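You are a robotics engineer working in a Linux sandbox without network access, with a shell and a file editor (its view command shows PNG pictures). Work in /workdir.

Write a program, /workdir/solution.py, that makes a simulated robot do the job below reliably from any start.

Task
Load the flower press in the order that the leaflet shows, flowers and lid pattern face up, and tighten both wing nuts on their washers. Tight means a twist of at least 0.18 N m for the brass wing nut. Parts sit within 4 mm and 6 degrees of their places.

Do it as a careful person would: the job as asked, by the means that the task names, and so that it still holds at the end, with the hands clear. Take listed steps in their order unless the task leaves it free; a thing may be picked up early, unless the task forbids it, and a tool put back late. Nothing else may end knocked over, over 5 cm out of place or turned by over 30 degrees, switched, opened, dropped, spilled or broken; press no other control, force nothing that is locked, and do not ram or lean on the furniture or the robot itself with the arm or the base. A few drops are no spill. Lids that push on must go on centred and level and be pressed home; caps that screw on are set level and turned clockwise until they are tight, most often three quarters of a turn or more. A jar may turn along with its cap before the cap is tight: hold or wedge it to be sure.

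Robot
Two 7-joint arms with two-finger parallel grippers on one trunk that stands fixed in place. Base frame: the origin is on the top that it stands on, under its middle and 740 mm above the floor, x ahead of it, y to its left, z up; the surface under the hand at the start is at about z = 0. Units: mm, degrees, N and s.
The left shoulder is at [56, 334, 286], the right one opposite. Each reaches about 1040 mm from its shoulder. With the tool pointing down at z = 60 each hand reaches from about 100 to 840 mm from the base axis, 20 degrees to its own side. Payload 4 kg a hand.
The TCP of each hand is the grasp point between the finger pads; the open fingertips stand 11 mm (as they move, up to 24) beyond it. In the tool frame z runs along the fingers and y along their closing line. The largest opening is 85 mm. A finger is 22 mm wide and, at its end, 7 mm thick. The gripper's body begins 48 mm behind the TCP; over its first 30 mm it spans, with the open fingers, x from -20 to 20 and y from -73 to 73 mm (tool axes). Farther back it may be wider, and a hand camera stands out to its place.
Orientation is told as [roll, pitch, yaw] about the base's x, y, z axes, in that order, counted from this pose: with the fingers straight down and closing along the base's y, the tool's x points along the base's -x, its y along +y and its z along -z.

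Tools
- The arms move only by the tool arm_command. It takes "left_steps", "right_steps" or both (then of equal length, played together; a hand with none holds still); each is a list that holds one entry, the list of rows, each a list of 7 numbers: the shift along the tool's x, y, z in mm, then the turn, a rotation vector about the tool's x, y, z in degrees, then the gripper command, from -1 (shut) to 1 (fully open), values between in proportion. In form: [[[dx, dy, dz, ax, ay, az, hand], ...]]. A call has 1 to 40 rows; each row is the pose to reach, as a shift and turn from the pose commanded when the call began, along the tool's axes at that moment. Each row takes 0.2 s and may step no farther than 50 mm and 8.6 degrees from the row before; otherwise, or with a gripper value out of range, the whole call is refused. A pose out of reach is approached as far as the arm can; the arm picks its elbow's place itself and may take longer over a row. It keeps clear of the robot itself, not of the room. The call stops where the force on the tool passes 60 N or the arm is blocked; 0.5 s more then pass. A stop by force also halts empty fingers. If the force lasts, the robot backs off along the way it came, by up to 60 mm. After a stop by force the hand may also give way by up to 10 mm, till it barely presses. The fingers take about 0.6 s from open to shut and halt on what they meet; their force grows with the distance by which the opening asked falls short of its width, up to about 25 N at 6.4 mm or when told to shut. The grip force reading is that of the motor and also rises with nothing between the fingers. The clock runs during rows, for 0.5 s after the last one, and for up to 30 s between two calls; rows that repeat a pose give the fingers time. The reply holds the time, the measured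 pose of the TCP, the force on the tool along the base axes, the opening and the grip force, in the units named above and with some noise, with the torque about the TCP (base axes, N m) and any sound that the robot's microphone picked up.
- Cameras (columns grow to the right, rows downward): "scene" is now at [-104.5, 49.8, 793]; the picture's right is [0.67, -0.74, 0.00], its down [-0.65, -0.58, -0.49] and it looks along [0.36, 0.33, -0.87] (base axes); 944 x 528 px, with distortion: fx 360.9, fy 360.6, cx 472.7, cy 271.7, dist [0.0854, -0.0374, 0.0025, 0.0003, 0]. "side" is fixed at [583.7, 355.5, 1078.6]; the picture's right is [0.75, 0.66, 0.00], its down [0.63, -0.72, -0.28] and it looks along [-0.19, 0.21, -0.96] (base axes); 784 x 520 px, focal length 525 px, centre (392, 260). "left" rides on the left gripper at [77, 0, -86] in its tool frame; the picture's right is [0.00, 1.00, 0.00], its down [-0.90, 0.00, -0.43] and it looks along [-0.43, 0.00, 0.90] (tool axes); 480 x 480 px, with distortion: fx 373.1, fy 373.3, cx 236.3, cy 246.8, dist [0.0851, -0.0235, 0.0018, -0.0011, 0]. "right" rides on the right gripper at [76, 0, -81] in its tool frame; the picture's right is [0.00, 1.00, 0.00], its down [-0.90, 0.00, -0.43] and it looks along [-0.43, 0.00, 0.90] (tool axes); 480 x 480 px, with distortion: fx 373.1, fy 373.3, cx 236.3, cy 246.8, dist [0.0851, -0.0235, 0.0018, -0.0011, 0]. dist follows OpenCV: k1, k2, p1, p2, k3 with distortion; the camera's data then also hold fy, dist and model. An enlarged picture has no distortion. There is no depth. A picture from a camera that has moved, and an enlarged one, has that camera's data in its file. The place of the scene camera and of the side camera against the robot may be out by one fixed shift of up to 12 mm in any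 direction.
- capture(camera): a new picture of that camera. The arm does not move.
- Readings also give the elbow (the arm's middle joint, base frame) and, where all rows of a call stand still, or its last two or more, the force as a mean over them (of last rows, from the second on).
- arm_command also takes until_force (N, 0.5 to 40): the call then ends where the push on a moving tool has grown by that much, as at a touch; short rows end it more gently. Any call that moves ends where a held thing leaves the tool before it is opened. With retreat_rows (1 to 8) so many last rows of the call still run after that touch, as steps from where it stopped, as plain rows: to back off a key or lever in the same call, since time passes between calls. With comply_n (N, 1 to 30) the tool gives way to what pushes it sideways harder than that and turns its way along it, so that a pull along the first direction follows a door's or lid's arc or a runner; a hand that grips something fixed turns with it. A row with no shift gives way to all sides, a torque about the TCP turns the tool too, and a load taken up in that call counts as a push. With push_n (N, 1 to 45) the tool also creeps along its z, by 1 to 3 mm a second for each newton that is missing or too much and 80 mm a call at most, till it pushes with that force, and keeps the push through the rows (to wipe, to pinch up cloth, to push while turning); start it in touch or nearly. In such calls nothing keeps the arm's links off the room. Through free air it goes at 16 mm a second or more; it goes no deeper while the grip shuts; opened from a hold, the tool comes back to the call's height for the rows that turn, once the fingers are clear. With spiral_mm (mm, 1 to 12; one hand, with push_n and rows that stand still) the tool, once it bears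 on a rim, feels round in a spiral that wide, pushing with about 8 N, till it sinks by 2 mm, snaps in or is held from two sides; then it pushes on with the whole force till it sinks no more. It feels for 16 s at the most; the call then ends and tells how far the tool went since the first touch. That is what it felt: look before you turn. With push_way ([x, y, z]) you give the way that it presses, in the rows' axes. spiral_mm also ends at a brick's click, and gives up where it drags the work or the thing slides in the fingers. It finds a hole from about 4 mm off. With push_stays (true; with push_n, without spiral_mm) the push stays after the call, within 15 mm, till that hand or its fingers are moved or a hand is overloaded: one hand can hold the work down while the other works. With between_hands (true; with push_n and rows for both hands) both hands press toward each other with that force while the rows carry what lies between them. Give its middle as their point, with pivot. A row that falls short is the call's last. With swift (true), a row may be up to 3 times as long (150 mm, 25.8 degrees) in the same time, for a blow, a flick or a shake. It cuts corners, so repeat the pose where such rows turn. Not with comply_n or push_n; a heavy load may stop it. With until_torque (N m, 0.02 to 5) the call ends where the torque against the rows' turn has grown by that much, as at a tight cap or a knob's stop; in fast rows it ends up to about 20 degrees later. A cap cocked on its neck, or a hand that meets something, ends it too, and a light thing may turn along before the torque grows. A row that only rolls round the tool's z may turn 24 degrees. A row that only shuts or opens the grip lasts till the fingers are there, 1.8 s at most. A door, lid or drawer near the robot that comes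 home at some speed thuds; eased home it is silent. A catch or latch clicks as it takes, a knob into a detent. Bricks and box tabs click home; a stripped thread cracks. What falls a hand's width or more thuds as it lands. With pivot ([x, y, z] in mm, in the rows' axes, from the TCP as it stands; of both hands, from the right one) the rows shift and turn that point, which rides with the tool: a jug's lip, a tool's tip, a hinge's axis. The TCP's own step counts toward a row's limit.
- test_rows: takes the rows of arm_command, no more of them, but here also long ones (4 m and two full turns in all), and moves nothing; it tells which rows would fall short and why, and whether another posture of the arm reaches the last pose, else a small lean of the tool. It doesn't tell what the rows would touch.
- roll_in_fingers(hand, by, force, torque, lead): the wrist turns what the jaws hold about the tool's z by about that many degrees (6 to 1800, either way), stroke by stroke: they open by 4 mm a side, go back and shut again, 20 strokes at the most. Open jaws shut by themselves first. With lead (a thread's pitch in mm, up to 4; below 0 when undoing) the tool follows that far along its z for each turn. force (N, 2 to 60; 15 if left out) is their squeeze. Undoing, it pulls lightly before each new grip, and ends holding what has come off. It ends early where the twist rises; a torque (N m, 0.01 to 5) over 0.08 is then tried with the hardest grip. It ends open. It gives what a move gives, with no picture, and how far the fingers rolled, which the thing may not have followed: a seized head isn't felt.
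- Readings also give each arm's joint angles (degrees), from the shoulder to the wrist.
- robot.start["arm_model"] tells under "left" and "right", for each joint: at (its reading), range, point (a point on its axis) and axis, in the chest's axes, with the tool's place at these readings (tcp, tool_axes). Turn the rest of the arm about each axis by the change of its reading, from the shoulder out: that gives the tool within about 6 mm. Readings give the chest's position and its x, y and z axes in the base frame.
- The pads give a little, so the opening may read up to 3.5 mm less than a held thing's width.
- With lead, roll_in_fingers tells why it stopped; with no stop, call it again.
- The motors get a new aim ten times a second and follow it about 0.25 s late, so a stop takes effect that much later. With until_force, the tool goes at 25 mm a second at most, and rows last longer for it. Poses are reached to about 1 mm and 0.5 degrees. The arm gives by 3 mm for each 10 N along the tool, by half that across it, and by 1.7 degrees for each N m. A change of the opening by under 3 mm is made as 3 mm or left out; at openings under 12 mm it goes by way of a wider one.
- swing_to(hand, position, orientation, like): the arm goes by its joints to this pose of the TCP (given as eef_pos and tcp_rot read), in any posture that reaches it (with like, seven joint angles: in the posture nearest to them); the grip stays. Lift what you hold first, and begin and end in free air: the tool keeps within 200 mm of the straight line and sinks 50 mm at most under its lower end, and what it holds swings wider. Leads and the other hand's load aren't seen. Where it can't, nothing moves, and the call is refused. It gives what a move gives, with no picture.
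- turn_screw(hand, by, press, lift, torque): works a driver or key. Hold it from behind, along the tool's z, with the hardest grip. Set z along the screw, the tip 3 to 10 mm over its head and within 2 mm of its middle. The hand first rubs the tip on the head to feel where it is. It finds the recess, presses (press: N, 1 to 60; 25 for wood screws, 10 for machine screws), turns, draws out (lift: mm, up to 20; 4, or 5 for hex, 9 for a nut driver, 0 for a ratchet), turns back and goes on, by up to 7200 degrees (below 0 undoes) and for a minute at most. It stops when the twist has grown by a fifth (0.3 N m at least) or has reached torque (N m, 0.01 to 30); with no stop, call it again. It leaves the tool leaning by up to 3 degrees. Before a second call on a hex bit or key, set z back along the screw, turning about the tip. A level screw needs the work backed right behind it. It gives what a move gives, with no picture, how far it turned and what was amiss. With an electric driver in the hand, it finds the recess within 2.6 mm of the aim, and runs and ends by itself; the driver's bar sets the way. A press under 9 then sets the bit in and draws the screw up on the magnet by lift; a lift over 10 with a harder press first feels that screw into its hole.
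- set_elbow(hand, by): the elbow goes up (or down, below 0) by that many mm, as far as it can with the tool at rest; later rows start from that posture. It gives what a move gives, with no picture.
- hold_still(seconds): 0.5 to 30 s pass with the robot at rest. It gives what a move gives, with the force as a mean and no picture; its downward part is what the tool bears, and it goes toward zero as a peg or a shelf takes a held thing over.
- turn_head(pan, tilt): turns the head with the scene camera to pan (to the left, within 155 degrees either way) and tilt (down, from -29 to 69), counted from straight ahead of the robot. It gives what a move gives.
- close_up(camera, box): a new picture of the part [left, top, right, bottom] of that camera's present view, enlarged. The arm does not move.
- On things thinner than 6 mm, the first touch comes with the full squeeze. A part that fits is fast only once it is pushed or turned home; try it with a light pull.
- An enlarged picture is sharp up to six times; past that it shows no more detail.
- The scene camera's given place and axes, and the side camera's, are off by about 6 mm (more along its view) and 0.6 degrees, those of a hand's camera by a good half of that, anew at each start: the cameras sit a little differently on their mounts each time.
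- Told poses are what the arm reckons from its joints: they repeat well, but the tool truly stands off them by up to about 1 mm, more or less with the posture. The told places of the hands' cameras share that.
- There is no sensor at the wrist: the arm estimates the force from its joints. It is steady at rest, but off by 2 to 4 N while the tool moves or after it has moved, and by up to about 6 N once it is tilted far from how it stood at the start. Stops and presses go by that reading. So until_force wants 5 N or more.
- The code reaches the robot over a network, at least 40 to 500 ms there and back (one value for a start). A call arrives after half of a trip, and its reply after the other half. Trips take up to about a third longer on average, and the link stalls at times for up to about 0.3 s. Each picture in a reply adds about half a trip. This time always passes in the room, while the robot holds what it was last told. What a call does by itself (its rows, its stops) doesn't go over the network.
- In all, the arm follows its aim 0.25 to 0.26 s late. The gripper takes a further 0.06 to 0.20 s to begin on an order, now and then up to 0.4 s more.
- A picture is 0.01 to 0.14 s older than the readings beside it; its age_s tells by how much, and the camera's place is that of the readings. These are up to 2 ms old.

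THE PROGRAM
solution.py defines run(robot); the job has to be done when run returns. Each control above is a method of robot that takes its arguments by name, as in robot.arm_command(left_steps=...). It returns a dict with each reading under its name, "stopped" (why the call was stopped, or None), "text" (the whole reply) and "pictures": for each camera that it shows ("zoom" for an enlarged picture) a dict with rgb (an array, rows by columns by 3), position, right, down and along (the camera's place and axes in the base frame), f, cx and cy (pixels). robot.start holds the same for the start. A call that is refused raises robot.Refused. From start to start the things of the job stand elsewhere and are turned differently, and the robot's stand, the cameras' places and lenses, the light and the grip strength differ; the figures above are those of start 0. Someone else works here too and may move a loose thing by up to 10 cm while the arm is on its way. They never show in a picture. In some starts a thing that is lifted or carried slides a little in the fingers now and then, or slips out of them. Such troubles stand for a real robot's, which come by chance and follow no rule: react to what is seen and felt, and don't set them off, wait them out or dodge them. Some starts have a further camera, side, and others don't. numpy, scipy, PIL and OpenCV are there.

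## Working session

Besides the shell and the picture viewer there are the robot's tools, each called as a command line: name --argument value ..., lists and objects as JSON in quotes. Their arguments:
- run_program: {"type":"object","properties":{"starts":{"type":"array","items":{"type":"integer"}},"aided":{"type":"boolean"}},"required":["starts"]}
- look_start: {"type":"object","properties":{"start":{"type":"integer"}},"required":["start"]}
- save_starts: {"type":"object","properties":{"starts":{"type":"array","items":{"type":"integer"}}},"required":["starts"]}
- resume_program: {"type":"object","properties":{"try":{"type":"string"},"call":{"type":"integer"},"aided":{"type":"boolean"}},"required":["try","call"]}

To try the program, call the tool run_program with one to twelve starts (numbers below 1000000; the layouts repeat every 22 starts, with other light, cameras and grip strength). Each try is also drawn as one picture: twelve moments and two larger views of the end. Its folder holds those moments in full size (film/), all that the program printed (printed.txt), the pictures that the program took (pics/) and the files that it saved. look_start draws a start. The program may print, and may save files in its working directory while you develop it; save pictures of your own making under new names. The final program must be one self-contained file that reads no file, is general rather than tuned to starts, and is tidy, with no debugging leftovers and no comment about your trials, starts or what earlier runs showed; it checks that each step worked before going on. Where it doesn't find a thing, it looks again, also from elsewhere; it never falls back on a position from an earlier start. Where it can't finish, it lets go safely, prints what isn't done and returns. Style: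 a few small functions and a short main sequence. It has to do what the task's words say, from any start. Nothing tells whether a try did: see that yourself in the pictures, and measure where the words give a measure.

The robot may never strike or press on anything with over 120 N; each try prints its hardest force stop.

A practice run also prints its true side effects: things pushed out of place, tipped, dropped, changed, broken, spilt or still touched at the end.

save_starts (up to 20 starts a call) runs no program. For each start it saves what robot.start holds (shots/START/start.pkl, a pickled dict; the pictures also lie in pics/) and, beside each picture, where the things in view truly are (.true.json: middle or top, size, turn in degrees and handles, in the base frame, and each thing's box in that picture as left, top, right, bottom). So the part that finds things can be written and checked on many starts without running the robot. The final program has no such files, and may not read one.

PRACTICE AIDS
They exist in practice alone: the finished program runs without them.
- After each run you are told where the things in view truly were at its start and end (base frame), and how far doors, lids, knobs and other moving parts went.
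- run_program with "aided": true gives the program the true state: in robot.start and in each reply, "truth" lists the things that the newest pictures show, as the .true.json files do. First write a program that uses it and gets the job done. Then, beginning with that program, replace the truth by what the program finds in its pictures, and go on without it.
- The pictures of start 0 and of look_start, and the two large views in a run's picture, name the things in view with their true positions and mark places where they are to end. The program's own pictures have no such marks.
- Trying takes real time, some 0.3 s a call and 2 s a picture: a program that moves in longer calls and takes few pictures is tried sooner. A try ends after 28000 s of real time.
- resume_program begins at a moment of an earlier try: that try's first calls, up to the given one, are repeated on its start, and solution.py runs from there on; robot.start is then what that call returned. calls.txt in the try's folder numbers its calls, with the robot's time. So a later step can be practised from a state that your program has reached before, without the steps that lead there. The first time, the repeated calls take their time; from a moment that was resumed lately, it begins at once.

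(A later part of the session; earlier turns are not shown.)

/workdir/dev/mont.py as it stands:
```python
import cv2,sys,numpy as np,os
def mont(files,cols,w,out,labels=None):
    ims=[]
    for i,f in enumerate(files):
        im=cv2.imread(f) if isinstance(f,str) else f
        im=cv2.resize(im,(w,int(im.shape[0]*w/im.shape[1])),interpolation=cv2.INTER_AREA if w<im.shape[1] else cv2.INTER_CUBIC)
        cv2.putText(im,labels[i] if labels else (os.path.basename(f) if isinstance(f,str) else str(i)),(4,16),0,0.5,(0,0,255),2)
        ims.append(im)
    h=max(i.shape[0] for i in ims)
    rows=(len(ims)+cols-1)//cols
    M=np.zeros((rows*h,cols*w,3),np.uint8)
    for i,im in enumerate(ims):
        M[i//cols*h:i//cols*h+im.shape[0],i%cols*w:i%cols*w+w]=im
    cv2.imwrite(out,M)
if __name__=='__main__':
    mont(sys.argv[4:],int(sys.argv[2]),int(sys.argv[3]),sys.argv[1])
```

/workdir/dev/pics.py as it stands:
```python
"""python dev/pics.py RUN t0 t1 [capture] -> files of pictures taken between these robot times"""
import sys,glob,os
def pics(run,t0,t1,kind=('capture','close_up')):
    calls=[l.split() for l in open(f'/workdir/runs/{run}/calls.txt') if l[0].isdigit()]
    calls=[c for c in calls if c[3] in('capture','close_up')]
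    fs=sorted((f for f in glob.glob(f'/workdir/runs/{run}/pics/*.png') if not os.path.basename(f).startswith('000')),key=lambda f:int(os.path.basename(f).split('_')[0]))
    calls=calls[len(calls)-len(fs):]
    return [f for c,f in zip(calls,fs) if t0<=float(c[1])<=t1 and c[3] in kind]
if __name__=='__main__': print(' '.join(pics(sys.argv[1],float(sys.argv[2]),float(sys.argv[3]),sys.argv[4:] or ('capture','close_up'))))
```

```bash
cd /workdir && cat src/e_layers.py src/z_main.py
```

```text
# Loading the layers

OPENING = WIDTH + 14
ROUND_LAYER = gripper_points(WIDTH, OPENING)


def edge_grip(layer, thickness, lean, flip, shift):
    """The tool's pose that holds a layer by its long edges, this far from their middle."""
    dip = max(thickness + 1.5, 6.3) - 6 * abs(np.sin(np.radians(lean)))
    return layer @ Pose([shift, 0, -dip], attitude(flip, lean)) @ Pose([0, 0, -finger_length(WIDTH)])


def best_grip(bench, layer, thickness):
    """How well the arm can take a layer and bring it to the press, and with which lean, flip and shift."""
    hand, seat = bench.hand, bench.press + UP * (bench.top + thickness)

    def ease(grip):
        return min(hand.ease(grip), hand.ease(grip.lifted_to(max(grip.place[2], 105))))

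    def worth(lean, flip, shift):
        grip = edge_grip(layer, thickness, lean, flip, shift)
        at_press = max(ease(edge_grip(seat, thickness, lean, flip + 90 - 90 * way, shift * way)) for way in (-1, 1))
        cramp = np.clip(bench.intrusion(grip.at(ROUND_LAYER)) - 3.5, 0, 8)
        return (min(ease(grip), at_press, 16) + ease(grip) / 1000 - abs(lean) / 10 - abs(shift) / 3
                - 8 * cramp - 30 * bench.missed_with(grip))

    choices = [(lean, flip, shift) for lean in range(-36, 37, 6) for flip in (0, 180) for shift in range(-60, 61, 20)]
    return max((worth(*choice), choice) for choice in choices)


def is_seated(bench, board, top):
    """Whether a board lies in line with the press, and no higher than this."""
    in_line = board.gap_to(bench.press) < 6 and abs(wrap(board.yaw - bench.press.yaw, 180)) < 5
    return in_line and board.tilt < 3 and board.place[2] < bench.press.place[2] + top + 2.2


def strayness(bench, kind, layer):
    """How unlike those on the racks a layer lies."""
    return min(abs(layer.place[2] - RACK - THICKNESS[kind]) + layer.tilt, 8) + 8 * (bench.clearance(layer.at(FACE)) < 13)


def fallen_layer(bench, kind):
    """The layer that has left the fingers, as it shows from several sides, with the last picture; None if it does not."""
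    spot, views, rough = np.append(bench.left_at[:2], RACK + 8), [], []
    for _ in range(4):
        views.append(bench.look_at(spot, 380, views))
        rough += leaning_boards(views[-1], spot)
        boards = [pose for k, pose in layers_in(views[-2:], rough * (len(views) > 1))
                  if k == kind and not is_seated(bench, pose, BASE)]
        save(views[-1], 'fallen', spot=spot, kind=kind, top=bench.top, press=_pl(bench.press), boards=[_pl(b) for b in boards], n=len(views))
        layer = max(boards, default=None,
                    key=lambda pose: strayness(bench, kind, pose) - pose.gap_to(Pose(spot)) / 30 + 30 * pose.support)
        if layer and strayness(bench, kind, layer) > 5:
            break
    log('fallen', layer and ps(bench.press.inverse() @ layer), layer and round(layer.support, 2), len(boards), len(views))
    return layer, views[-1]


def best_shove(bench, view, layer):
    """Where the shut fingers come down behind a layer's edge, and the shift that brings it out onto the bare table."""
    hand, level = bench.hand, Pose(layer.place, spin(layer.yaw)).lifted_to(max(layer.at(OUTLINE)[:, 2].min() - 5, 0))
    clutter, area = view.clutter(layer.at(block([-91, 91], [-30, 30], [0, -5]))), level.at(FACE)

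    def worth(shove):
        start, shift = shove
        swept = np.vstack([area + shift, start.at(block([-10, 0, 10], [-7, 0, 7], [finger_length(0)]))])
        cramp = max(bench.intrusion((start + shift * k).at(gripper_points(0, 0))) for k in (0, 0.5, 1))
        jam = bench.intrusion(area + shift + UP * 3) - bench.intrusion(area + UP * 3)
        return (min(hand.ease(start), hand.ease(start + shift), 8) * 5 + min(bench.clearance(level.place + shift), 80)
                + (level + shift).gap_to(bench.press) / 5 - view.pixels(view.project(swept), clutter).sum()
                - 200 * (cramp > 1) - 100 * (jam > 3) - 60 * bench.missed_with(start))

    pushes = [((101 * way, across), (-65 * way, 0)) for way in (-1, 1) for across in (0, -15, 15)]
    pushes += [((along, 40 * way), (0, -45 * way)) for way in (-1, 1) for along in (0, -35, 35, -75, 75)]
    shoves = [(level @ Pose([*behind, abs(lean) / 5], attitude(bearing(shift) + flip, lean)) @ Pose([0, 0, -finger_length(0)]),
               level.axes[:, :2] @ shift) for behind, shift in pushes for flip in (-90, 90) for lean in (0, 15, -15, 30, -30)]
    return max(shoves, key=worth)


def shove_layer(bench, view, layer):
    """Push a layer gently along the table with the fingers shut."""
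    hand, (start, shift) = bench.hand, best_shove(bench, view, layer)
    log('shove', ps(bench.press.inverse() @ start), shift @ bench.press.axes)
    bench.misses, bench.left_at = [start], layer.place + shift / 2
    hand.grip(0)
    hand.travel(start + UP * 30)
    if hand.feel(hand.trimmed(start)):
        hand.move(hand.aim + UP)
    say(hand, 'behind it')
    hand.feel(hand.aim + shift, 10)
    say(hand, 'shoved')
    hand.move(hand.aim + (UP * 50 - shift / 8), step=10)
    hand.grip(OPENING)
    with contextlib.suppress(Trouble):
        bench.find_press()


def freed_layer(bench, kind):
    """The fallen layer, lying clear of the stack's sides and so that the fingers get round it; None if it does not show."""
    for _ in range(5):
        layer, view = fallen_layer(bench, kind)
        if not layer or is_seated(bench, layer, bench.top + THICKNESS[kind]):
            break
        bench.left_at, outline = layer.place, layer.at(block(range(-88, 89, 4), [-27, 0, 27], [0]))
        grip = edge_grip(layer, THICKNESS[kind], *best_grip(bench, layer, THICKNESS[kind])[1])
        stuck = bench.intrusion(grip.at(ROUND_LAYER)) > 6 or len(bench.misses) > 2
        rubs = any(point[2] < bench.top - 2 and bench.clearance(point) < 4 for point in outline)
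        log('cramp', round(bench.intrusion(grip.at(ROUND_LAYER)), 1), len(bench.misses), rubs)
        if (stuck or rubs) and bench.make_room(outline):
            continue
        if not stuck:
            break
        shove_layer(bench, view, layer)
    return layer


def racked_layer(bench, kind):
    """The loose layer of this kind that is easiest to take."""
    def found(view):
        bench.take_in(view)
        return kind in dict(bench.layers)

    if kind not in dict(bench.layers):
        bench.survey(found)
    return max((pose for k, pose in bench.layers if k == kind), key=lambda pose: best_grip(bench, pose, THICKNESS[kind]))


def take_layer(bench, kind, fallen):
    """Measure the layer that has fallen, or else one from the racks, from close by and take it up level by its long edges."""
    hand, thickness, last = bench.hand, THICKNESS[kind], fallen or racked_layer(bench, kind)
    bench.layers = [(k, known) for k, known in bench.layers if k != kind or known.gap_to(last) > 25]
    _, choice = best_grip(bench, last, thickness)
    hand.travel(edge_grip(last, thickness, *choice) @ Pose([0, 0, -110]))
    view = hand.look()
    layer = refine([view], LAYER, last, (8, 8, 6, 0, 0, 4), 9)
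    layer = refine([view], LAYER, layer, (2, 2, 3, 2, 2, 1), 2, 0.5)
    log('layer', kind, ps(layer), kind_of(view, layer), choice)
    if not (layer.support > 0.7 and kind_of(view, layer) == kind and (fallen or has_holes(view, layer))):
        save(view, 'layerbad', guess=_pl(last))
        bench.take_in(view)
        raise Trouble(f'the {kind} layer is not where it was')
    if bench.left_at is None and strayness(bench, kind, layer) > 7.9:
        bench.left_at = layer.place
        raise Trouble(f'the {kind} layer does not lie on a rack')
    level, corners = Pose(layer.place, spin(layer.yaw)), block([-90, 90], [-29, 29], [0, -thickness])
    layer = layer if layer.tilt > 2 else level
    lifted = level.lifted_to(layer.at(corners)[:, 2].max() + 14)
    bench.pinch(layer, corners, edge_grip(layer, thickness, *choice), WIDTH, thickness - 1, lifted)
    check_layer(bench)


def check_layer(bench):
    """Measure how the layer sits in the fingers; tell the picture."""
    view, slab = bench.hand.look(), np.vstack([OUTLINE, OUTLINE + UP * bench.load[:, 2].min()])
    bench.measure_held(view, Shape(LAYER.lines, [slab]), (5, 1.5, 3, 1.5, 4, 1.5), 0.4)
    return view


def thread_layer(bench, thickness):
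    """Lower the held layer over both bolts and let it go on the stack."""
    hand = bench.hand

    def tool_at(height, flip):
        return bench.press @ Pose([0, 0, height + thickness], spin(flip)) @ bench.held.inverse()

    bench.find_press()
    flip = max((0, 180), key=lambda flip: min(hand.ease(tool_at(z, flip)) for z in (bench.top, BOLT_TOP + 15)))
    hand.travel(tool_at(BOLT_TOP + 15, flip))
    check_layer(bench)
    hand.sink(tool_at(BOLT_TOP + 2, flip))
    entered = hand.trimmed(tool_at(BOLT_TOP - thickness - 7, flip))
    touched = hand.feel(entered) and hand.feel(entered)
    say(hand, 'entered')
    view = check_layer(bench)
    layer = bench.press.inverse() @ view.tool @ bench.held
    log('through', ps(layer)[:-11])
    holes = layer.at(block([-HOLE, HOLE], [0], [-thickness]))
    expect(not touched and holes[:, 2].max() < BOLT_TOP - 2.5, 'the layer caught on a bolt')
    near = max(bench.bolt(-1), bench.bolt(1), key=lambda tip: -norm(view.project(tip.place) - [240, 225]))
    tip = bolt_tip(hand, view, near, 3.0)
    log('tip', (tip.place - near.place) @ bench.press.axes, round(tip.support, 2))
    expect(tip.support > 0.6, 'the bolts have not come through the layer')
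    fingertips = bench.held.inverse().at(block([-11, 11], [0], [finger_length(WIDTH)]))
    seat = tool_at(bench.top + 0.7 - min(fingertips[:, 2].min() + thickness, 0), flip)
    hand.feel(hand.trimmed(seat))
    say(hand, 'down')
    expect(bench.holds() and hand.now.place[2] < seat.place[2] + 3, 'the layer does not go down to the stack')
    bench.release(OPENING)


def is_on_top(bench, kind):
    """Whether a layer of this kind lies face up on the stack, as seen from close by or else from elsewhere."""
    def shows(view):
        top = bench.press + UP * (bench.top + THICKNESS[kind])
        log('ON?', kind, kind_of(view, top), is_covered(view, top))
        return kind_of(view, top) == kind and not is_covered(view, top)

    view = bench.find_press()
    return shows(view) or shows(bench.look_at(bench.press.place + UP * bench.top, 330, [view]))


def load_layer(bench, kind):
    """Put a layer on the stack and see that it lies there face up."""
    thickness = THICKNESS[kind]
    bench.hand.grip(OPENING)
    fallen = bench.left_at is not None and freed_layer(bench, kind)
    if not (fallen and is_seated(bench, fallen, bench.top + thickness)):
        take_layer(bench, kind, fallen)
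        thread_layer(bench, thickness)
    expect(is_on_top(bench, kind), 'the layer does not lie on the stack')
    bench.top += thickness


# The job

def achieve(bench, step, tries):
    """Try a step until it works, letting go safely whenever it does not; tell whether it has."""
    bench.left_at, bench.misses = None, []
    for _ in range(tries):
        try:
            step()
            return True
        except (Trouble, bench.hand.robot.Refused) as trouble:
            print(f'Trying again: {trouble}.')
            log('TROUBLE', trouble, bench.hand.reply['time'], bench.hand.reply['stopped'])
            with contextlib.suppress(Trouble, bench.hand.robot.Refused):
                bench.recover()
    return False


def steps_of_job(bench):
    """The name of each step, the step, and how many tries it may have."""
    steps = [('find the press', bench.calibrate, 5)]
    steps += [(f'load layer {k + 1} ({kind})', partial(load_layer, bench, kind), 9) for k, kind in enumerate(LEAFLET_ORDER)]
    steps += [(f'fit the {name} washer', partial(fit_washer, bench, end), 9) for name, end in ENDS]
    for name, end in ENDS:
        steps += [(f'set on the {name} wing nut', partial(fit_nut, bench, end), 12),
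                  (f'tighten the {name} wing nut', partial(tighten_nut, bench, end), 4)]
    return steps


def run(robot):
    side = 'left' if robot.start['pictures']['scene']['along'][1] > 0 else 'right'
    bench = Bench(Hand(robot, side))
    steps = steps_of_job(bench)
    while steps and achieve(bench, *steps[0][1:]):
        log('DONE', steps[0][0], bench.hand.reply['time'])
        steps.pop(0)
        ck(bench, f'left{len(steps)}')
    with contextlib.suppress(Trouble, robot.Refused):
        bench.hand.move(bench.hand.aim.lifted_to(max(bench.hand.aim.place[2], 220)))
    print('Not done: ' + '; '.join(step[0] for step in steps) if steps else 'The press is loaded and both wing nuts are tight.')
```

```bash
cd /workdir && cat src/d_bench.py
```

```text
# Keeping track of the work

class Bench:
    """What is known of the work, and the looks that keep it up to date."""

    def __init__(self, hand):
        self.hand, self.press, self.top = hand, None, BASE
        self.layers, self.stacks, self.misses = [], [], []
        self.deck, self.posts = Pose([-999, 0, DECK]), {end: (9, BOLT_TOP + 2) for _, end in ENDS}
        self.held, self.load, self.way_back, self.left_at = None, None, None, None

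    @property
    def lidded(self):
        return self.top > BASE + sum(THICKNESS[kind] for kind in LEAFLET_ORDER[:-1]) + 1

    def bolt(self, end, height=BOLT_TOP):
        return self.press @ Pose([end * HOLE, 0, height])

    def clearance(self, points):
        """How far the nearest of these points stays beside the press."""
        return norm(np.maximum(np.abs(self.press.inverse().at(points))[..., :2] - [LENGTH / 2, WIDTH / 2], 0), axis=-1).min()

    def intrusion(self, points):
        """How deep the worst of these points goes into the table, the washers' block, the press or what stands on it."""
        x, y, _ = np.abs(self.deck.inverse().at(points)).T
        rib_or_peg = (np.abs(x - 25) < 5) | (np.hypot(x - 71, y) < 5)
        heights = np.where(rib_or_peg, RIB, DECK) * (x < DECK_LENGTH / 2) * (y < DECK_WIDTH / 2)
        x, y, _ = self.press.inverse().at(points).T
        heights[(np.abs(x) < LENGTH / 2 + 2) & (np.abs(y) < WIDTH / 2 + 2)] = self.top
        for end, (radius, height) in self.posts.items():
            heights[np.hypot(x - end * HOLE, y) < radius] = height
        return (heights - points[:, 2]).max()

    def missed_with(self, grip):
        """How often a grip like this has failed."""
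        return sum(grip.gap_to(miss) < 25 and abs(grip.axes[:, 1] @ miss.axes[:, 1]) > 0.8 for miss in self.misses)

    def merit(self, pose):
        """How well a pose suits the arm and keeps wrist and camera off the leaflet, which stands behind the washers' block."""
        behind = -(self.deck.inverse() @ pose).at([[0, 0, 0], [0, 0, -WRIST], self.hand.camera.place])[:, 1]
        return min(self.hand.ease(pose), 12) - max(behind.max() - behind[0] - 20, 0) / 12 - max(behind.max() - 90, 0)

    def look(self):
        view = self.hand.look()
        if self.held:
            view.hide((view.tool @ self.held).at(self.load))
        return view

    def look_at(self, point, distance, earlier=()):
        """Look down at a point with little turning of the hand, but not from behind the press or as in earlier pictures."""
        hand, yaw = self.hand, angles_of(self.hand.aim.axes)[0]
        turns = sorted(((k, lean) for k in range(-180, 180, 20) for lean in (10, 0, 22, -12, 35)),
                       key=lambda angles: abs(angles[0]) + 5 * abs(angles[1] - 8))

        def worth(stance):
            sight = (stance.at(hand.camera.place) - point) / distance
            known = any(norm(sight - (view.eye - point) / norm(view.eye - point)) < 0.25 for view in earlier)
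            hidden = self.press and 0 < self.clearance(point) < 40 and self.clearance(point + 40 * sight) < self.clearance(point)
            return min(hand.ease(stance), 20) - 30 * known - 15 * bool(hidden)

        stance = max((hand.stance(point, attitude(yaw + k, lean), distance) for k, lean in turns), key=worth)
        hand.travel(stance, stance.place[2])
        return self.look()

    def take_in(self, view):
        """Note the loose layers that a picture shows, and the boards that may be the press."""
        for pose in boards_in(view, BASE) + (boards_in(view, self.top) if self.top > BASE + 10 else []):
            shaft, whole, holed = bolt(BOLT_TOP - self.top), pose.support > 0.86, has_holes(view, pose)
            tips = [pose @ Pose([x, 0, BOLT_TOP - self.top]) for x in (-HOLE, HOLE)]
            shafts = np.mean([refine([view], shaft, tip, (1, 1, 0, 0, 0, 0), 1.5, 0.7).support for tip in tips])
            log('  board', kind_of(view, pose), ps(pose), round(shafts, 2), holed)
            self.layers = [(kind, known) for kind, known in self.layers if known.gap_to(pose) > 25 or not whole]
            if whole and holed and not (self.press and self.press.gap_to(pose) < 4):
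                self.layers.append((kind_of(view, pose), pose))
            if abs(pose.place[2] - self.top) < 15 and (shafts > (0.4 if whole and not holed else 0.65) or self.lidded):
                self.stacks.append(Pose([*pose.place[:2], 0], spin(pose.yaw), shafts))

    def survey(self, found, near=None):
        """Look over the arm's side of the table, first round a likely place, until the thing is found."""
        expect(not self.held, 'the press is not where it was')
        hand = self.hand
        spots = [hand.shoulder * [1, 1, 0] + spin(hand.sign * angle) @ [radius, 0, 15]
                 for angle, radius in ((25, 520), (55, 300), (-5, 520), (45, 680), (80, 450), (15, 720), (20, 280))]
        for spot, distance in ([] if near is None else [(near, 420)]) + [(spot, 480) for spot in spots]:
            result = found(self.look_at(spot, distance))
            if result:
                return result
        raise Trouble('not all that is needed can be seen')

    def press_in(self, view, guess):
        """The press near this pose, by its bolts or, once that is on, by its lid; None if it is not there."""
        if self.lidded:
            poses = [guess @ Pose(UP * self.top, spin(yaw)) for yaw in range(-14, 15, 2)]
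            lid = locate(view, LID, poses, 30, 1.0, (2, 2, 0, 0, 0, 2))
            log('top', ps(lid))
            return lid + UP * -self.top if lid.support > 0.75 else None
        press, board = self.hand.mount.any() and bolts_in(self.hand, view, guess), Pose(UP)
        if press:
            return press
        for shift in ((0, 0, 0), (0, 12, 0), (0, -12, 0), (14, 0, 0), (-14, 0, 0)):
            if board.support < 0.88:
                fit = refine([view], BOARD, guess @ Pose(shift + UP * self.top), (8, 8, 6, 0, 0, 3), 10, 0.8)
                board = max(board, fit, key=lambda pose: pose.support)
        log('top', ps(board))
        guess = board.lifted_to(board.place[2] - BASE if self.top == BASE else 0)
        return bolts_in(self.hand, view, guess) if board.support > 0.6 else None

    def measure_press(self, guess):
        """Look at the press past both sides of the fingers, and of the layer in them; tell the picture if it is there."""
        hand, yaw = self.hand, 90 * np.sign(wrap(angles_of(self.hand.aim.axes)[0] - guess.yaw) + 1e-6)
        for back in [Pose([-30, 0, -80])] + [Pose([22, 0, -70])] * bool(self.held):
            hand.travel(hand.clear(hand.easiest(guess @ Pose(UP * BOLT_TOP, attitude(yaw + flip)) @ back for flip in (0, 180))))
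            view = self.look()
            press = self.press_in(view, guess)
            if press:
                break
        else:
            return None
        turned_round = self.press and abs(wrap(press.yaw - self.press.yaw)) > 90
        self.press = press.turned(UP * 180) if turned_round else press
        self.layers = [(kind, known) for kind, known in self.layers if known.gap_to(press) > 4]
        return view

    def find_press(self):
        """Measure the press where it was, or search for it; tell the last picture of it."""
        def found(view):
            self.stacks = []
            self.take_in(view)
            guesses = sorted(self.stacks, key=lambda pose: -pose.support)
            return next(filter(None, map(self.measure_press, guesses)), None)

        return self.press and self.measure_press(self.press) or self.survey(found, self.press and self.press.place)

    def calibrate(self):
        """Find how the camera sits on its mount by looking at the bolts from several sides."""
        self.find_press()
        hand, views, goals = self.hand, [], []
        stances = [self.press @ Pose(UP * BOLT_TOP, attitude(yaw, lean)) @ Pose([0, 0, -back]) for yaw, lean, back in
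                   ((0, 0, 50), (0, -15, 130), (90, 20, 110), (180, 0, 50), (180, 15, 130), (270, -10, 110))]
        ends = block([-HOLE, HOLE], [0], [BOLT_TOP])
        for stance in sorted((pose for pose in stances if hand.ease(pose) > 0), key=lambda pose: hand.wrist_angles(pose)[1]):
            hand.travel(stance)
            view = hand.look()
            press = self.press_in(view, self.press)
            if press:
                views.append(view)
                goals.append(view.project(press.at(ends)))
        expect(len(views) > 3, 'the press is not where it was')

        def misfit(values):
            points = Pose([*values[6:8], 0], spin(values[8])).at(ends)
            for view in views:
                view.correct(values[:6])
            errors = [(view.project(points) - goal).ravel() * 2 for view, goal in zip(views, goals)]
            return np.concatenate(errors + [values[:6] / [3, 3, 3, 0.5, 0.5, 0.5]])

        fit = optimize.least_squares(misfit, [*hand.mount, *self.press.place[:2], self.press.yaw], loss='soft_l1')
        log('mount', fit.x, 'misfit', np.abs(fit.fun).mean(), np.abs(fit.fun).max(), len(views))
        expect(np.abs(fit.fun).max() < 6, 'the press has moved between the looks')
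        hand.mount, self.press, self.layers = fit.x[:6], Pose([*fit.x[6:8], 0], spin(fit.x[8])), []

    def pinch(self, thing, corners, grip, width, slack, lifted=None, gaps=(0,)):
        """Close the open fingers on a thing and lift it a little; they may bear on something this far above the grip."""
        hand = self.hand
        tips = grip.at(block([-11, 11], [-width / 2, width / 2], [finger_length(width)]))
        grip = grip + UP * np.clip(self.intrusion(tips) - 1.8, 0, 6)
        self.misses.append(grip)
        expect(not hand.move(grip @ Pose([0, 0, -22]), until_force=15), 'the hand met something on its way to the part')
        if hand.feel(hand.trimmed(grip)):
            say(hand, 'touched')
            expect(hand.now.place[2] - grip.place[2] < slack, 'the fingers met something beside the part')
            hand.move(hand.aim + UP * (finger_length(width) - finger_length(hand.gap)) / 5)
        say(hand, 'at grip')
        for gap in gaps:
            hand.grip(gap)
        say(hand, 'gripped')
        self.held, self.load, self.way_back = hand.now.inverse() @ thing, corners, hand.aim + UP
        hand.burden = self.held.at(corners)
        expect(self.holds(), 'the fingers closed on nothing')
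        hand.move(lifted @ self.held.inverse() if lifted else hand.aim + UP * 14, step=7)
        expect(self.holds(), 'the part has slipped out of the fingers')
        self.misses.pop()

    def holds(self):
        return self.hand.burden.any() and self.hand.gap > self.hand.aim_gap + 2

    def make_room(self, points):
        """Drag the press by a bare bolt away from these points beside it, if there is bare table for it; tell whether it was."""
        if not 0 < self.clearance(points.mean(0)) or self.clearance(points) > 30:
            return False
        hand, view, opening = self.hand, self.look_at(self.press.place, 420), self.hand.aim_gap
        clutter = view.clutter(self.press.at(block([-91, 91], [-30, 30], [0, self.top])))
        ground = self.press.at(block(range(-96, 97, 4), range(-36, 37, 4), [2]))
        grips = [self.bolt(end, BOLT_TOP - 9.5) @ Pose([0, 0, finger_length(6)], attitude(yaw))
                 for end, (radius, _) in self.posts.items() if radius < 10 for yaw in range(0, 360, 90)]

        def worth(shift):
            crowding = view.pixels(view.project(ground + shift), clutter).sum() - view.pixels(view.project(ground), clutter).sum()
            return min(self.clearance(points - shift), 42) - max(crowding, 0) / 6 - norm(shift) / 10

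        shifts = (spin(yaw) @ self.press.axes[:, 0] * way for yaw in range(0, 360, 15) for way in range(20, 90, 15))
        shift = max(shifts, key=worth)
        log('room', shift @ self.press.axes, round(worth(shift)), round(self.clearance(points)), round(self.clearance(points - shift)))
        if worth(shift) < self.clearance(points) + 5:
            return False
        middle = Pose(points.mean(0))
        grip = max(grips, key=lambda grip: min(self.merit(grip), self.merit(grip + shift)) - grip.gap_to(middle) / 100)
        hand.grip(20)
        hand.travel(grip + UP * 20)
        if not hand.feel(grip):
            hand.grip(0)
            say(hand, 'on bolt')
            hand.feel(grip + shift, 12)
            say(hand, 'dragged')
            self.press, self.misses = self.press + (hand.aim.place - grip.place) * [1, 1, 0], []
            hand.grip(20)
        hand.move(hand.aim + UP * 30)
        hand.grip(opening)
        return bool(self.find_press())

    def measure_held(self, view, shape, freedom, grain):
        """Find how the held thing sits in the fingers, allowing for a slide or a swing about their closing line."""
        expect(self.holds(), 'the part has slipped out of the fingers')
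        pads, best = Pose([0, 0, finger_length(self.hand.gap) - 4]), Pose(UP)
        wide = [(26, slide, pitch) for slide in (0, 20, -20) for pitch in (0, 7, -7, 15, -15, 25, -25)]
        for reach, slide, pitch in [(6, 0, 0)] + wide:
            guess = view.tool @ pads @ Pose([slide * grain, 0, 0], turn([0, pitch, 0])) @ pads.inverse() @ self.held
            pose = refine([view], shape, guess, freedom, reach * grain, 1.5 * grain)
            pose = refine([view], shape, pose, np.array(freedom) / 2, 4 * grain, grain)
            best = max(best, pose, key=lambda fit: fit.support * (fit.seen > 0.2))
            if best.support > 0.85:
                break
        log('held', ps(self.held.inverse() @ view.tool.inverse() @ best)[:-11], round(best.support, 2), round(best.seen, 2), self.hand.gap, reach, slide, pitch)
        if best.support <= 0.85:
            save(view, 'heldbad', guess=_pl(view.tool @ self.held))
        expect(best.support > 0.7, 'the part sits badly in the fingers')
        self.held = view.tool.inverse() @ best

    def release(self, gap):
        self.hand.grip(gap)
        self.hand.burden = NOTHING
        if self.held:
            self.held, self.left_at = None, (self.hand.now @ self.held).place

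    def recover(self):
        """Put back what the fingers hold, rise clear of the work, and then look for the press anew."""
        hand, handled = self.hand, self.held
        with contextlib.suppress(Trouble, hand.robot.Refused):
            if self.holds():
                hand.travel(self.way_back + UP * 30)
                hand.feel(self.way_back)
        self.release(hand.gap + 12 if hand.aim_gap < 20 else hand.aim_gap)
        hand.move(hand.aim.lifted_to(max(hand.aim.place[2], 140)))
        if handled:
            self.find_press()
```

```bash
cd /workdir && cat src/c_boards.py; sed -n 95,200p runs/051_start62/calls.txt | awk '{printf "%s:%s:%s ",$1,$2,substr($4,1,3)}'
```

```text
# The base and the layers

def rounded(length, width, radius=4.0):
    """The outline of a board's top face."""
    arc = ring(radius, count=12)
    signs = [(1, 1), (-1, 1), (-1, -1), (1, -1)]
    return np.vstack([arc[np.arange(3 * k, 3 * k + 4) % 12] + [x * (length / 2 - radius), y * (width / 2 - radius), 0]
                      for k, (x, y) in enumerate(signs)])


LENGTH, WIDTH, HOLE, RACK, BASE, BOLT_TOP = 176.0, 54.0, 73.0, 12.0, 16.0, 65.0
DECK_LENGTH, DECK_WIDTH, DECK, RIB = 190.0, 44.0, 8.0, 15.0
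THICKNESS = {'card': 4.4, 'daisy': 3.0, 'fern': 3.0, 'viola': 3.0, 'lid': 10.0}
LEAFLET_ORDER = ['card', 'daisy', 'card', 'fern', 'card', 'viola', 'card', 'lid']
ENDS = [('first', -1), ('second', 1)]
FACE = block(range(-88, 89, 8), range(-24, 25, 8), [0])
OUTLINE = rounded(LENGTH, WIDTH)
BOARD = Shape([OUTLINE], pitch=2.0)
LAYER = Shape([OUTLINE, ring(4, (HOLE, 0, 0)), ring(4, (-HOLE, 0, 0))])
FLOWER = ring(1, count=36) * np.tile([10.4, 10.2, 9.6, 8.7, 9.6, 10.2], 6)[:, None]
PATTERN = Shape([rounded(105, 34.4, 7)] + [FLOWER + [x, 0, 0] for x in (-27.5, 0, 27.5)], pitch=2.0)
LID = Shape([OUTLINE] + PATTERN.lines, pitch=2.0)


def bolt(height):
    """What stands out of a bolt, down to this far under its flat tip."""
    return Shape([ring(2)], [np.vstack([ring(3, UP * -height), ring(3, UP * -1), ring(2)])], pitch=0.3)


BOLT_END = bolt(3)


def find_rectangles(view, height, length=LENGTH, width=WIDTH, grain=2.0):
    """Level rectangles of this size in the picture, the best first."""
    centre = view.middle(height)
    half = min(0.95 * norm(centre - view.eye), 440)
    _, _, colours, shows = view.plan(Pose(centre), (half, half), grain / 2)
    size = (len(shows) // 2, len(shows) // 2)
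    colours = cv2.resize(np.sqrt(colours), size, interpolation=cv2.INTER_AREA)
    shows = cv2.erode(cv2.resize(shows.astype(np.float32), size), np.ones((3, 3)))
    slopes = [cv2.Sobel(colours, cv2.CV_32F, *order) / 8 for order in ((1, 0), (0, 1))]
    long, short = round(length / grain / 2), round(width / grain / 2)
    best, best_yaw = np.zeros(size, np.float32), np.zeros(size, np.float32)
    for yaw in np.arange(0, 180, 2.5):
        cos, sin = np.float32(np.cos(np.radians(yaw))), np.float32(np.sin(np.radians(yaw)))
        along, across = (norm(slopes[0] * a + slopes[1] * b, axis=2) for a, b in ((cos, sin), (-sin, cos)))
        twist = cv2.getRotationMatrix2D((size[0] / 2, size[0] / 2), yaw, 1)
        sides = []
        for edge, window, offset, axis in ((across - 2 * along, (2 * long - 4, 1), short, 0),
                                           (along - 2 * across, (1, 2 * short - 4), long, 1)):
            edge = cv2.warpAffine(np.clip(edge / 0.25, 0, 1) * shows, twist, size)
            edge = cv2.blur(edge, window, borderType=cv2.BORDER_CONSTANT)
            sides += [np.roll(edge, offset, axis), np.roll(edge, -offset, axis)]
        score = np.sqrt(sides[0] * sides[1] + 1e-6) * (0.2 + 0.4 * (sides[2] + sides[3]))
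        score = cv2.warpAffine(score, twist, size, flags=cv2.WARP_INVERSE_MAP | cv2.INTER_LINEAR)
        best_yaw[score > best] = yaw
        best = np.maximum(best, score)
    peaks = np.argwhere((best == ndimage.maximum_filter(best, int(40 / grain))) & (best > 0.3))
    peaks = sorted(peaks, key=lambda peak: -best[tuple(peak)])[:14]
    return [Pose(centre + [(col + 0.25) * grain - half, (row + 0.25) * grain - half, 0], spin(best_yaw[row, col]))
            for row, col in peaks]


def kind_of(view, pose):
    """Which layer lies at this pose, told by its colour and its picture."""
    x, y, colours, shows = view.plan(pose, (86, 24))
    logs = np.log(colours + 8)
    border, middle = shows & ((np.abs(y) > 21) | (np.abs(x) > 80)), shows & (np.abs(x) < 50) & (np.abs(y) < 12)
    if middle.sum() < 1500 or border.sum() < 300:
        return None
    ground = np.median(logs[border], axis=0)
    red, green, blue = (logs[middle] - ground).T
    if np.percentile(blue - green, 80) > 0.25:
        return 'viola'
    if np.percentile(green - (red + blue) / 2, 80) > 0.12:
        return 'fern'
    if ground[2] - ground[0] > -0.18:
        return 'daisy' if np.percentile(red - blue, 98) > 0.25 else None
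    ink = np.median([darkness(view, pose, along, 6, 13.5) for along in (-27, 0, 27)])
    return 'lid' if ink + refine([view], PATTERN, pose, (1, 1, 0, 0, 0, 0.5), 2, 0.8).support > 0.8 else 'card'


def is_covered(view, pose):
    """Whether something of another colour lies across a board; brown that the light washes out does not count."""
    x, y, colours, _ = view.plan(pose, (86, 24))
    parts = [colours[(np.abs(y) > 20) & (np.abs(x - along) < 12)] for along in range(-72, 73, 24)]
    red, _, blue = np.array([np.median(part, axis=0) for part in parts]).T
    hues = np.log((blue + 8) / (red + 8))
    return bool(np.any((hues > hues.min() + 0.31) & ((red < 245) | (blue > 235))))


def darkness(view, pose, along, inner, outer):
    """How much darker a board is on a small circle than on a larger one round it, in each colour."""
    rings = [np.log(view.pixels(view.project(pose.at(ring(radius, (along, 0, 0))))) + 8) for radius in (outer, inner)]
    return np.median(rings[0], axis=0) - np.median(rings[1], axis=0)


def has_holes(view, pose):
    """Whether both holes show dark, as they do where no bolt fills them."""
    return min(darkness(view, pose, along, 1.5, 8).mean() for along in (-HOLE, HOLE)) > 0.4


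def boards_in(view, height):
    """The boards that lie at about this height in a picture, whole or partly covered."""
    rough = [refine([view], BOARD, pose, (6, 6, 6, 0, 0, 4), 5, 1.2) for pose in find_rectangles(view, height)]
    fitted = [refine([view], BOARD, pose, (2, 2, 3, 2, 2, 1), 3, 0.8) for pose in rough if pose.support > 0.6]
    return [pose for pose in fitted
            if pose.support > 0.65 and pose.seen > 0.8 and pose.tilt < 20 and -3 < pose.place[2] < BOLT_TOP]


def leaning_boards(view, point):
    """Rough poses of the boards that lie round a point in a picture, level or leaning on something."""
    boards = []
    for height, tilts in ((4, [(0, 0)]), (18, [(0, 0), (30, 0), (0, 16)]),
                          (28, [(48, 0), (62, 0)]), (50, [(0, 0), (12, 0), (0, 16)])):
        tilts = sorted({(way * roll, way * pitch, 0) for roll, pitch in tilts for way in (-1, 1)})
        for first in range(0, 180, 30):
            poses = [Pose([*point[:2], height], spin(yaw) @ turn(tilt)) for yaw in range(first, first + 30, 5) for tilt in tilts]
            boards += seek(view, BOARD, poses, 140, 2.5)[:3]
    boards = sorted(boards, key=lambda pose: -pose.support)[:28]
    boards = [refine([view], BOARD, pose, (8, 8, 15, 15, 10, 5) if pose.place[2] > 4 else (6, 6, 0, 0, 0, 4), 7, 1.5)
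              for pose in boards]
    return [pose for pose in boards if pose.support > 0.55]


def layers_in(views, rough):
    """Those of these rough poses that fit a layer's face in all the pictures, each with its kind."""
    def facing(pose, view):
        return pose.axes[:, 2] @ (view.eye - pose.place) / norm(view.eye - pose.place)

    def frontal(pose):
        return max(views, key=partial(facing, pose))

    boards = [refine(views, BOARD, pose, (8, 8, 15, 15, 10, 5), 6, 1.2) for pose in rough]
    boards = [pose for pose in boards if pose.support > 0.5 and min(facing(pose, view) for view in views) > 0.3]
    boards = [refine(views, LAYER, pose, (3, 3, 6, 6, 6, 2), 2, 0.7) for pose in boards]
    boards = [pose for pose in boards if pose.support > 0.62 and pose.seen > 0.7 and -4 < pose.place[2] < BOLT_TOP + 20]
    boards = [pose for pose in boards if min(norm(darkness(frontal(pose), pose, along, 2, 7)) for along in (-HOLE, HOLE)) > 0.2
              or pose.tilt > 35 and refine(views, BOARD, pose, np.ones(6), 1.5, 0.7).support > 0.83]
    best = [pose for pose in boards
            if pose is max((other for other in boards if other.gap_to(pose) < 12), key=lambda other: other.support)]
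    return [(kind_of(frontal(pose), pose), pose) for pose in best]


def bolt_tip(hand, view, guess, radius=6.0):
    """The flat tip of a bolt near this pose, found in an enlarged picture."""
    close = hand.enlarge(view, guess.place, radius + 10)
    return locate(close, BOLT_END, [guess], radius, 0.15, (0.5, 0.5, 0, 0, 0, 0))


def bolts_in(hand, view, guess):
    """The press as its two bolts show it, their known spacing giving the height; None if they are not there."""
    tips = [bolt_tip(hand, view, guess @ Pose([x, 0, BOLT_TOP])) for x in (-HOLE, HOLE)]
    line = tips[1].place - tips[0].place
    middle = view.eye + (tips[0].place + line / 2 - view.eye) * 2 * HOLE / norm(line)
    press = Pose(middle - UP * BOLT_TOP, spin(bearing(line)))
    log('bolts', ps(press), [round(tip.support, 2) for tip in tips], round(norm(line), 2))
    return press if min(tip.support for tip in tips) > 0.6 and abs(norm(line) - 2 * HOLE) < 5 else None
95:155.8:clo 96:156.9:arm 97:161.2:arm 98:161.4:cap 99:166.1:arm 100:168.3:arm 101:169.9:arm 102:171.5:arm 103:171.7:cap 104:175.7:arm 105:176.0:cap 106:176.4:clo 107:176.8:clo 108:180.5:arm 109:181.9:arm 110:182.2:cap 111:183.5:arm 112:184.9:arm 113:186.1:arm 114:187.4:arm 115:188.8:arm 116:192.2:arm 117:192.4:cap 118:192.8:clo 119:193.3:clo 120:194.8:arm 121:197.2:arm 122:197.4:cap 123:203.7:arm 124:203.9:cap 125:217.7:arm 126:218.0:cap 127:236.1:arm 128:236.4:cap 129:257.1:arm 130:257.3:cap 131:262.0:arm 132:264.2:arm 133:266.1:arm 134:267.4:arm 135:267.6:cap 136:271.6:arm 137:271.9:cap 138:272.3:clo 139:272.7:clo 140:276.4:arm 141:277.9:arm 142:278.1:cap 143:279.5:arm 144:280.8:arm 145:283.2:arm 146:284.7:arm 147:287.3:arm 148:288.4:arm 149:290.0:arm 150:293.3:arm 151:293.6:cap 152:294.0:clo 153:294.4:clo 154:296.1:arm 155:299.2:arm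 156:299.5:cap 157:305.8:arm 158:306.0:cap 159:324.9:arm 160:325.1:cap 161:340.1:arm 162:340.4:cap 163:363.0:arm 164:363.3:cap 165:368.0:arm 166:370.1:arm 167:371.8:arm 168:373.4:arm 169:373.6:cap 170:377.6:arm 171:380.1:set 172:380.4:cap 173:380.7:clo 174:381.1:clo 175:384.9:arm 176:386.2:arm 177:386.5:cap 178:390.9:arm 179:392.2:arm 180:394.6:arm 181:396.1:arm 182:398.7:arm 183:399.9:arm 184:401.4:arm 185:404.8:arm 186:405.1:cap 187:405.5:clo 188:405.9:clo 189:407.5:arm 190:410.7:arm 191:411.0:cap 192:417.5:arm 193:417.7:cap 194:437.4:arm 195:437.6:cap 196:451.8:arm 197:452.0:cap 198:474.9:arm 199:475.1:cap 200:479.8:arm 
```

```bash
cd /workdir && fs=$(python dev/pics.py 051_start62 960 1080 capture); echo $fs; python dev/mont.py view/a.png 4 400 $fs
```

```text
/workdir/runs/051_start62/pics/416_left.png /workdir/runs/051_start62/pics/418_left.png /workdir/runs/051_start62/pics/420_left.png /workdir/runs/051_start62/pics/422_left.png /workdir/runs/051_start62/pics/425_left.png /workdir/runs/051_start62/pics/430_left.png /workdir/runs/051_start62/pics/433_left.png /workdir/runs/051_start62/pics/438_left.png /workdir/runs/051_start62/pics/447_left.png
```

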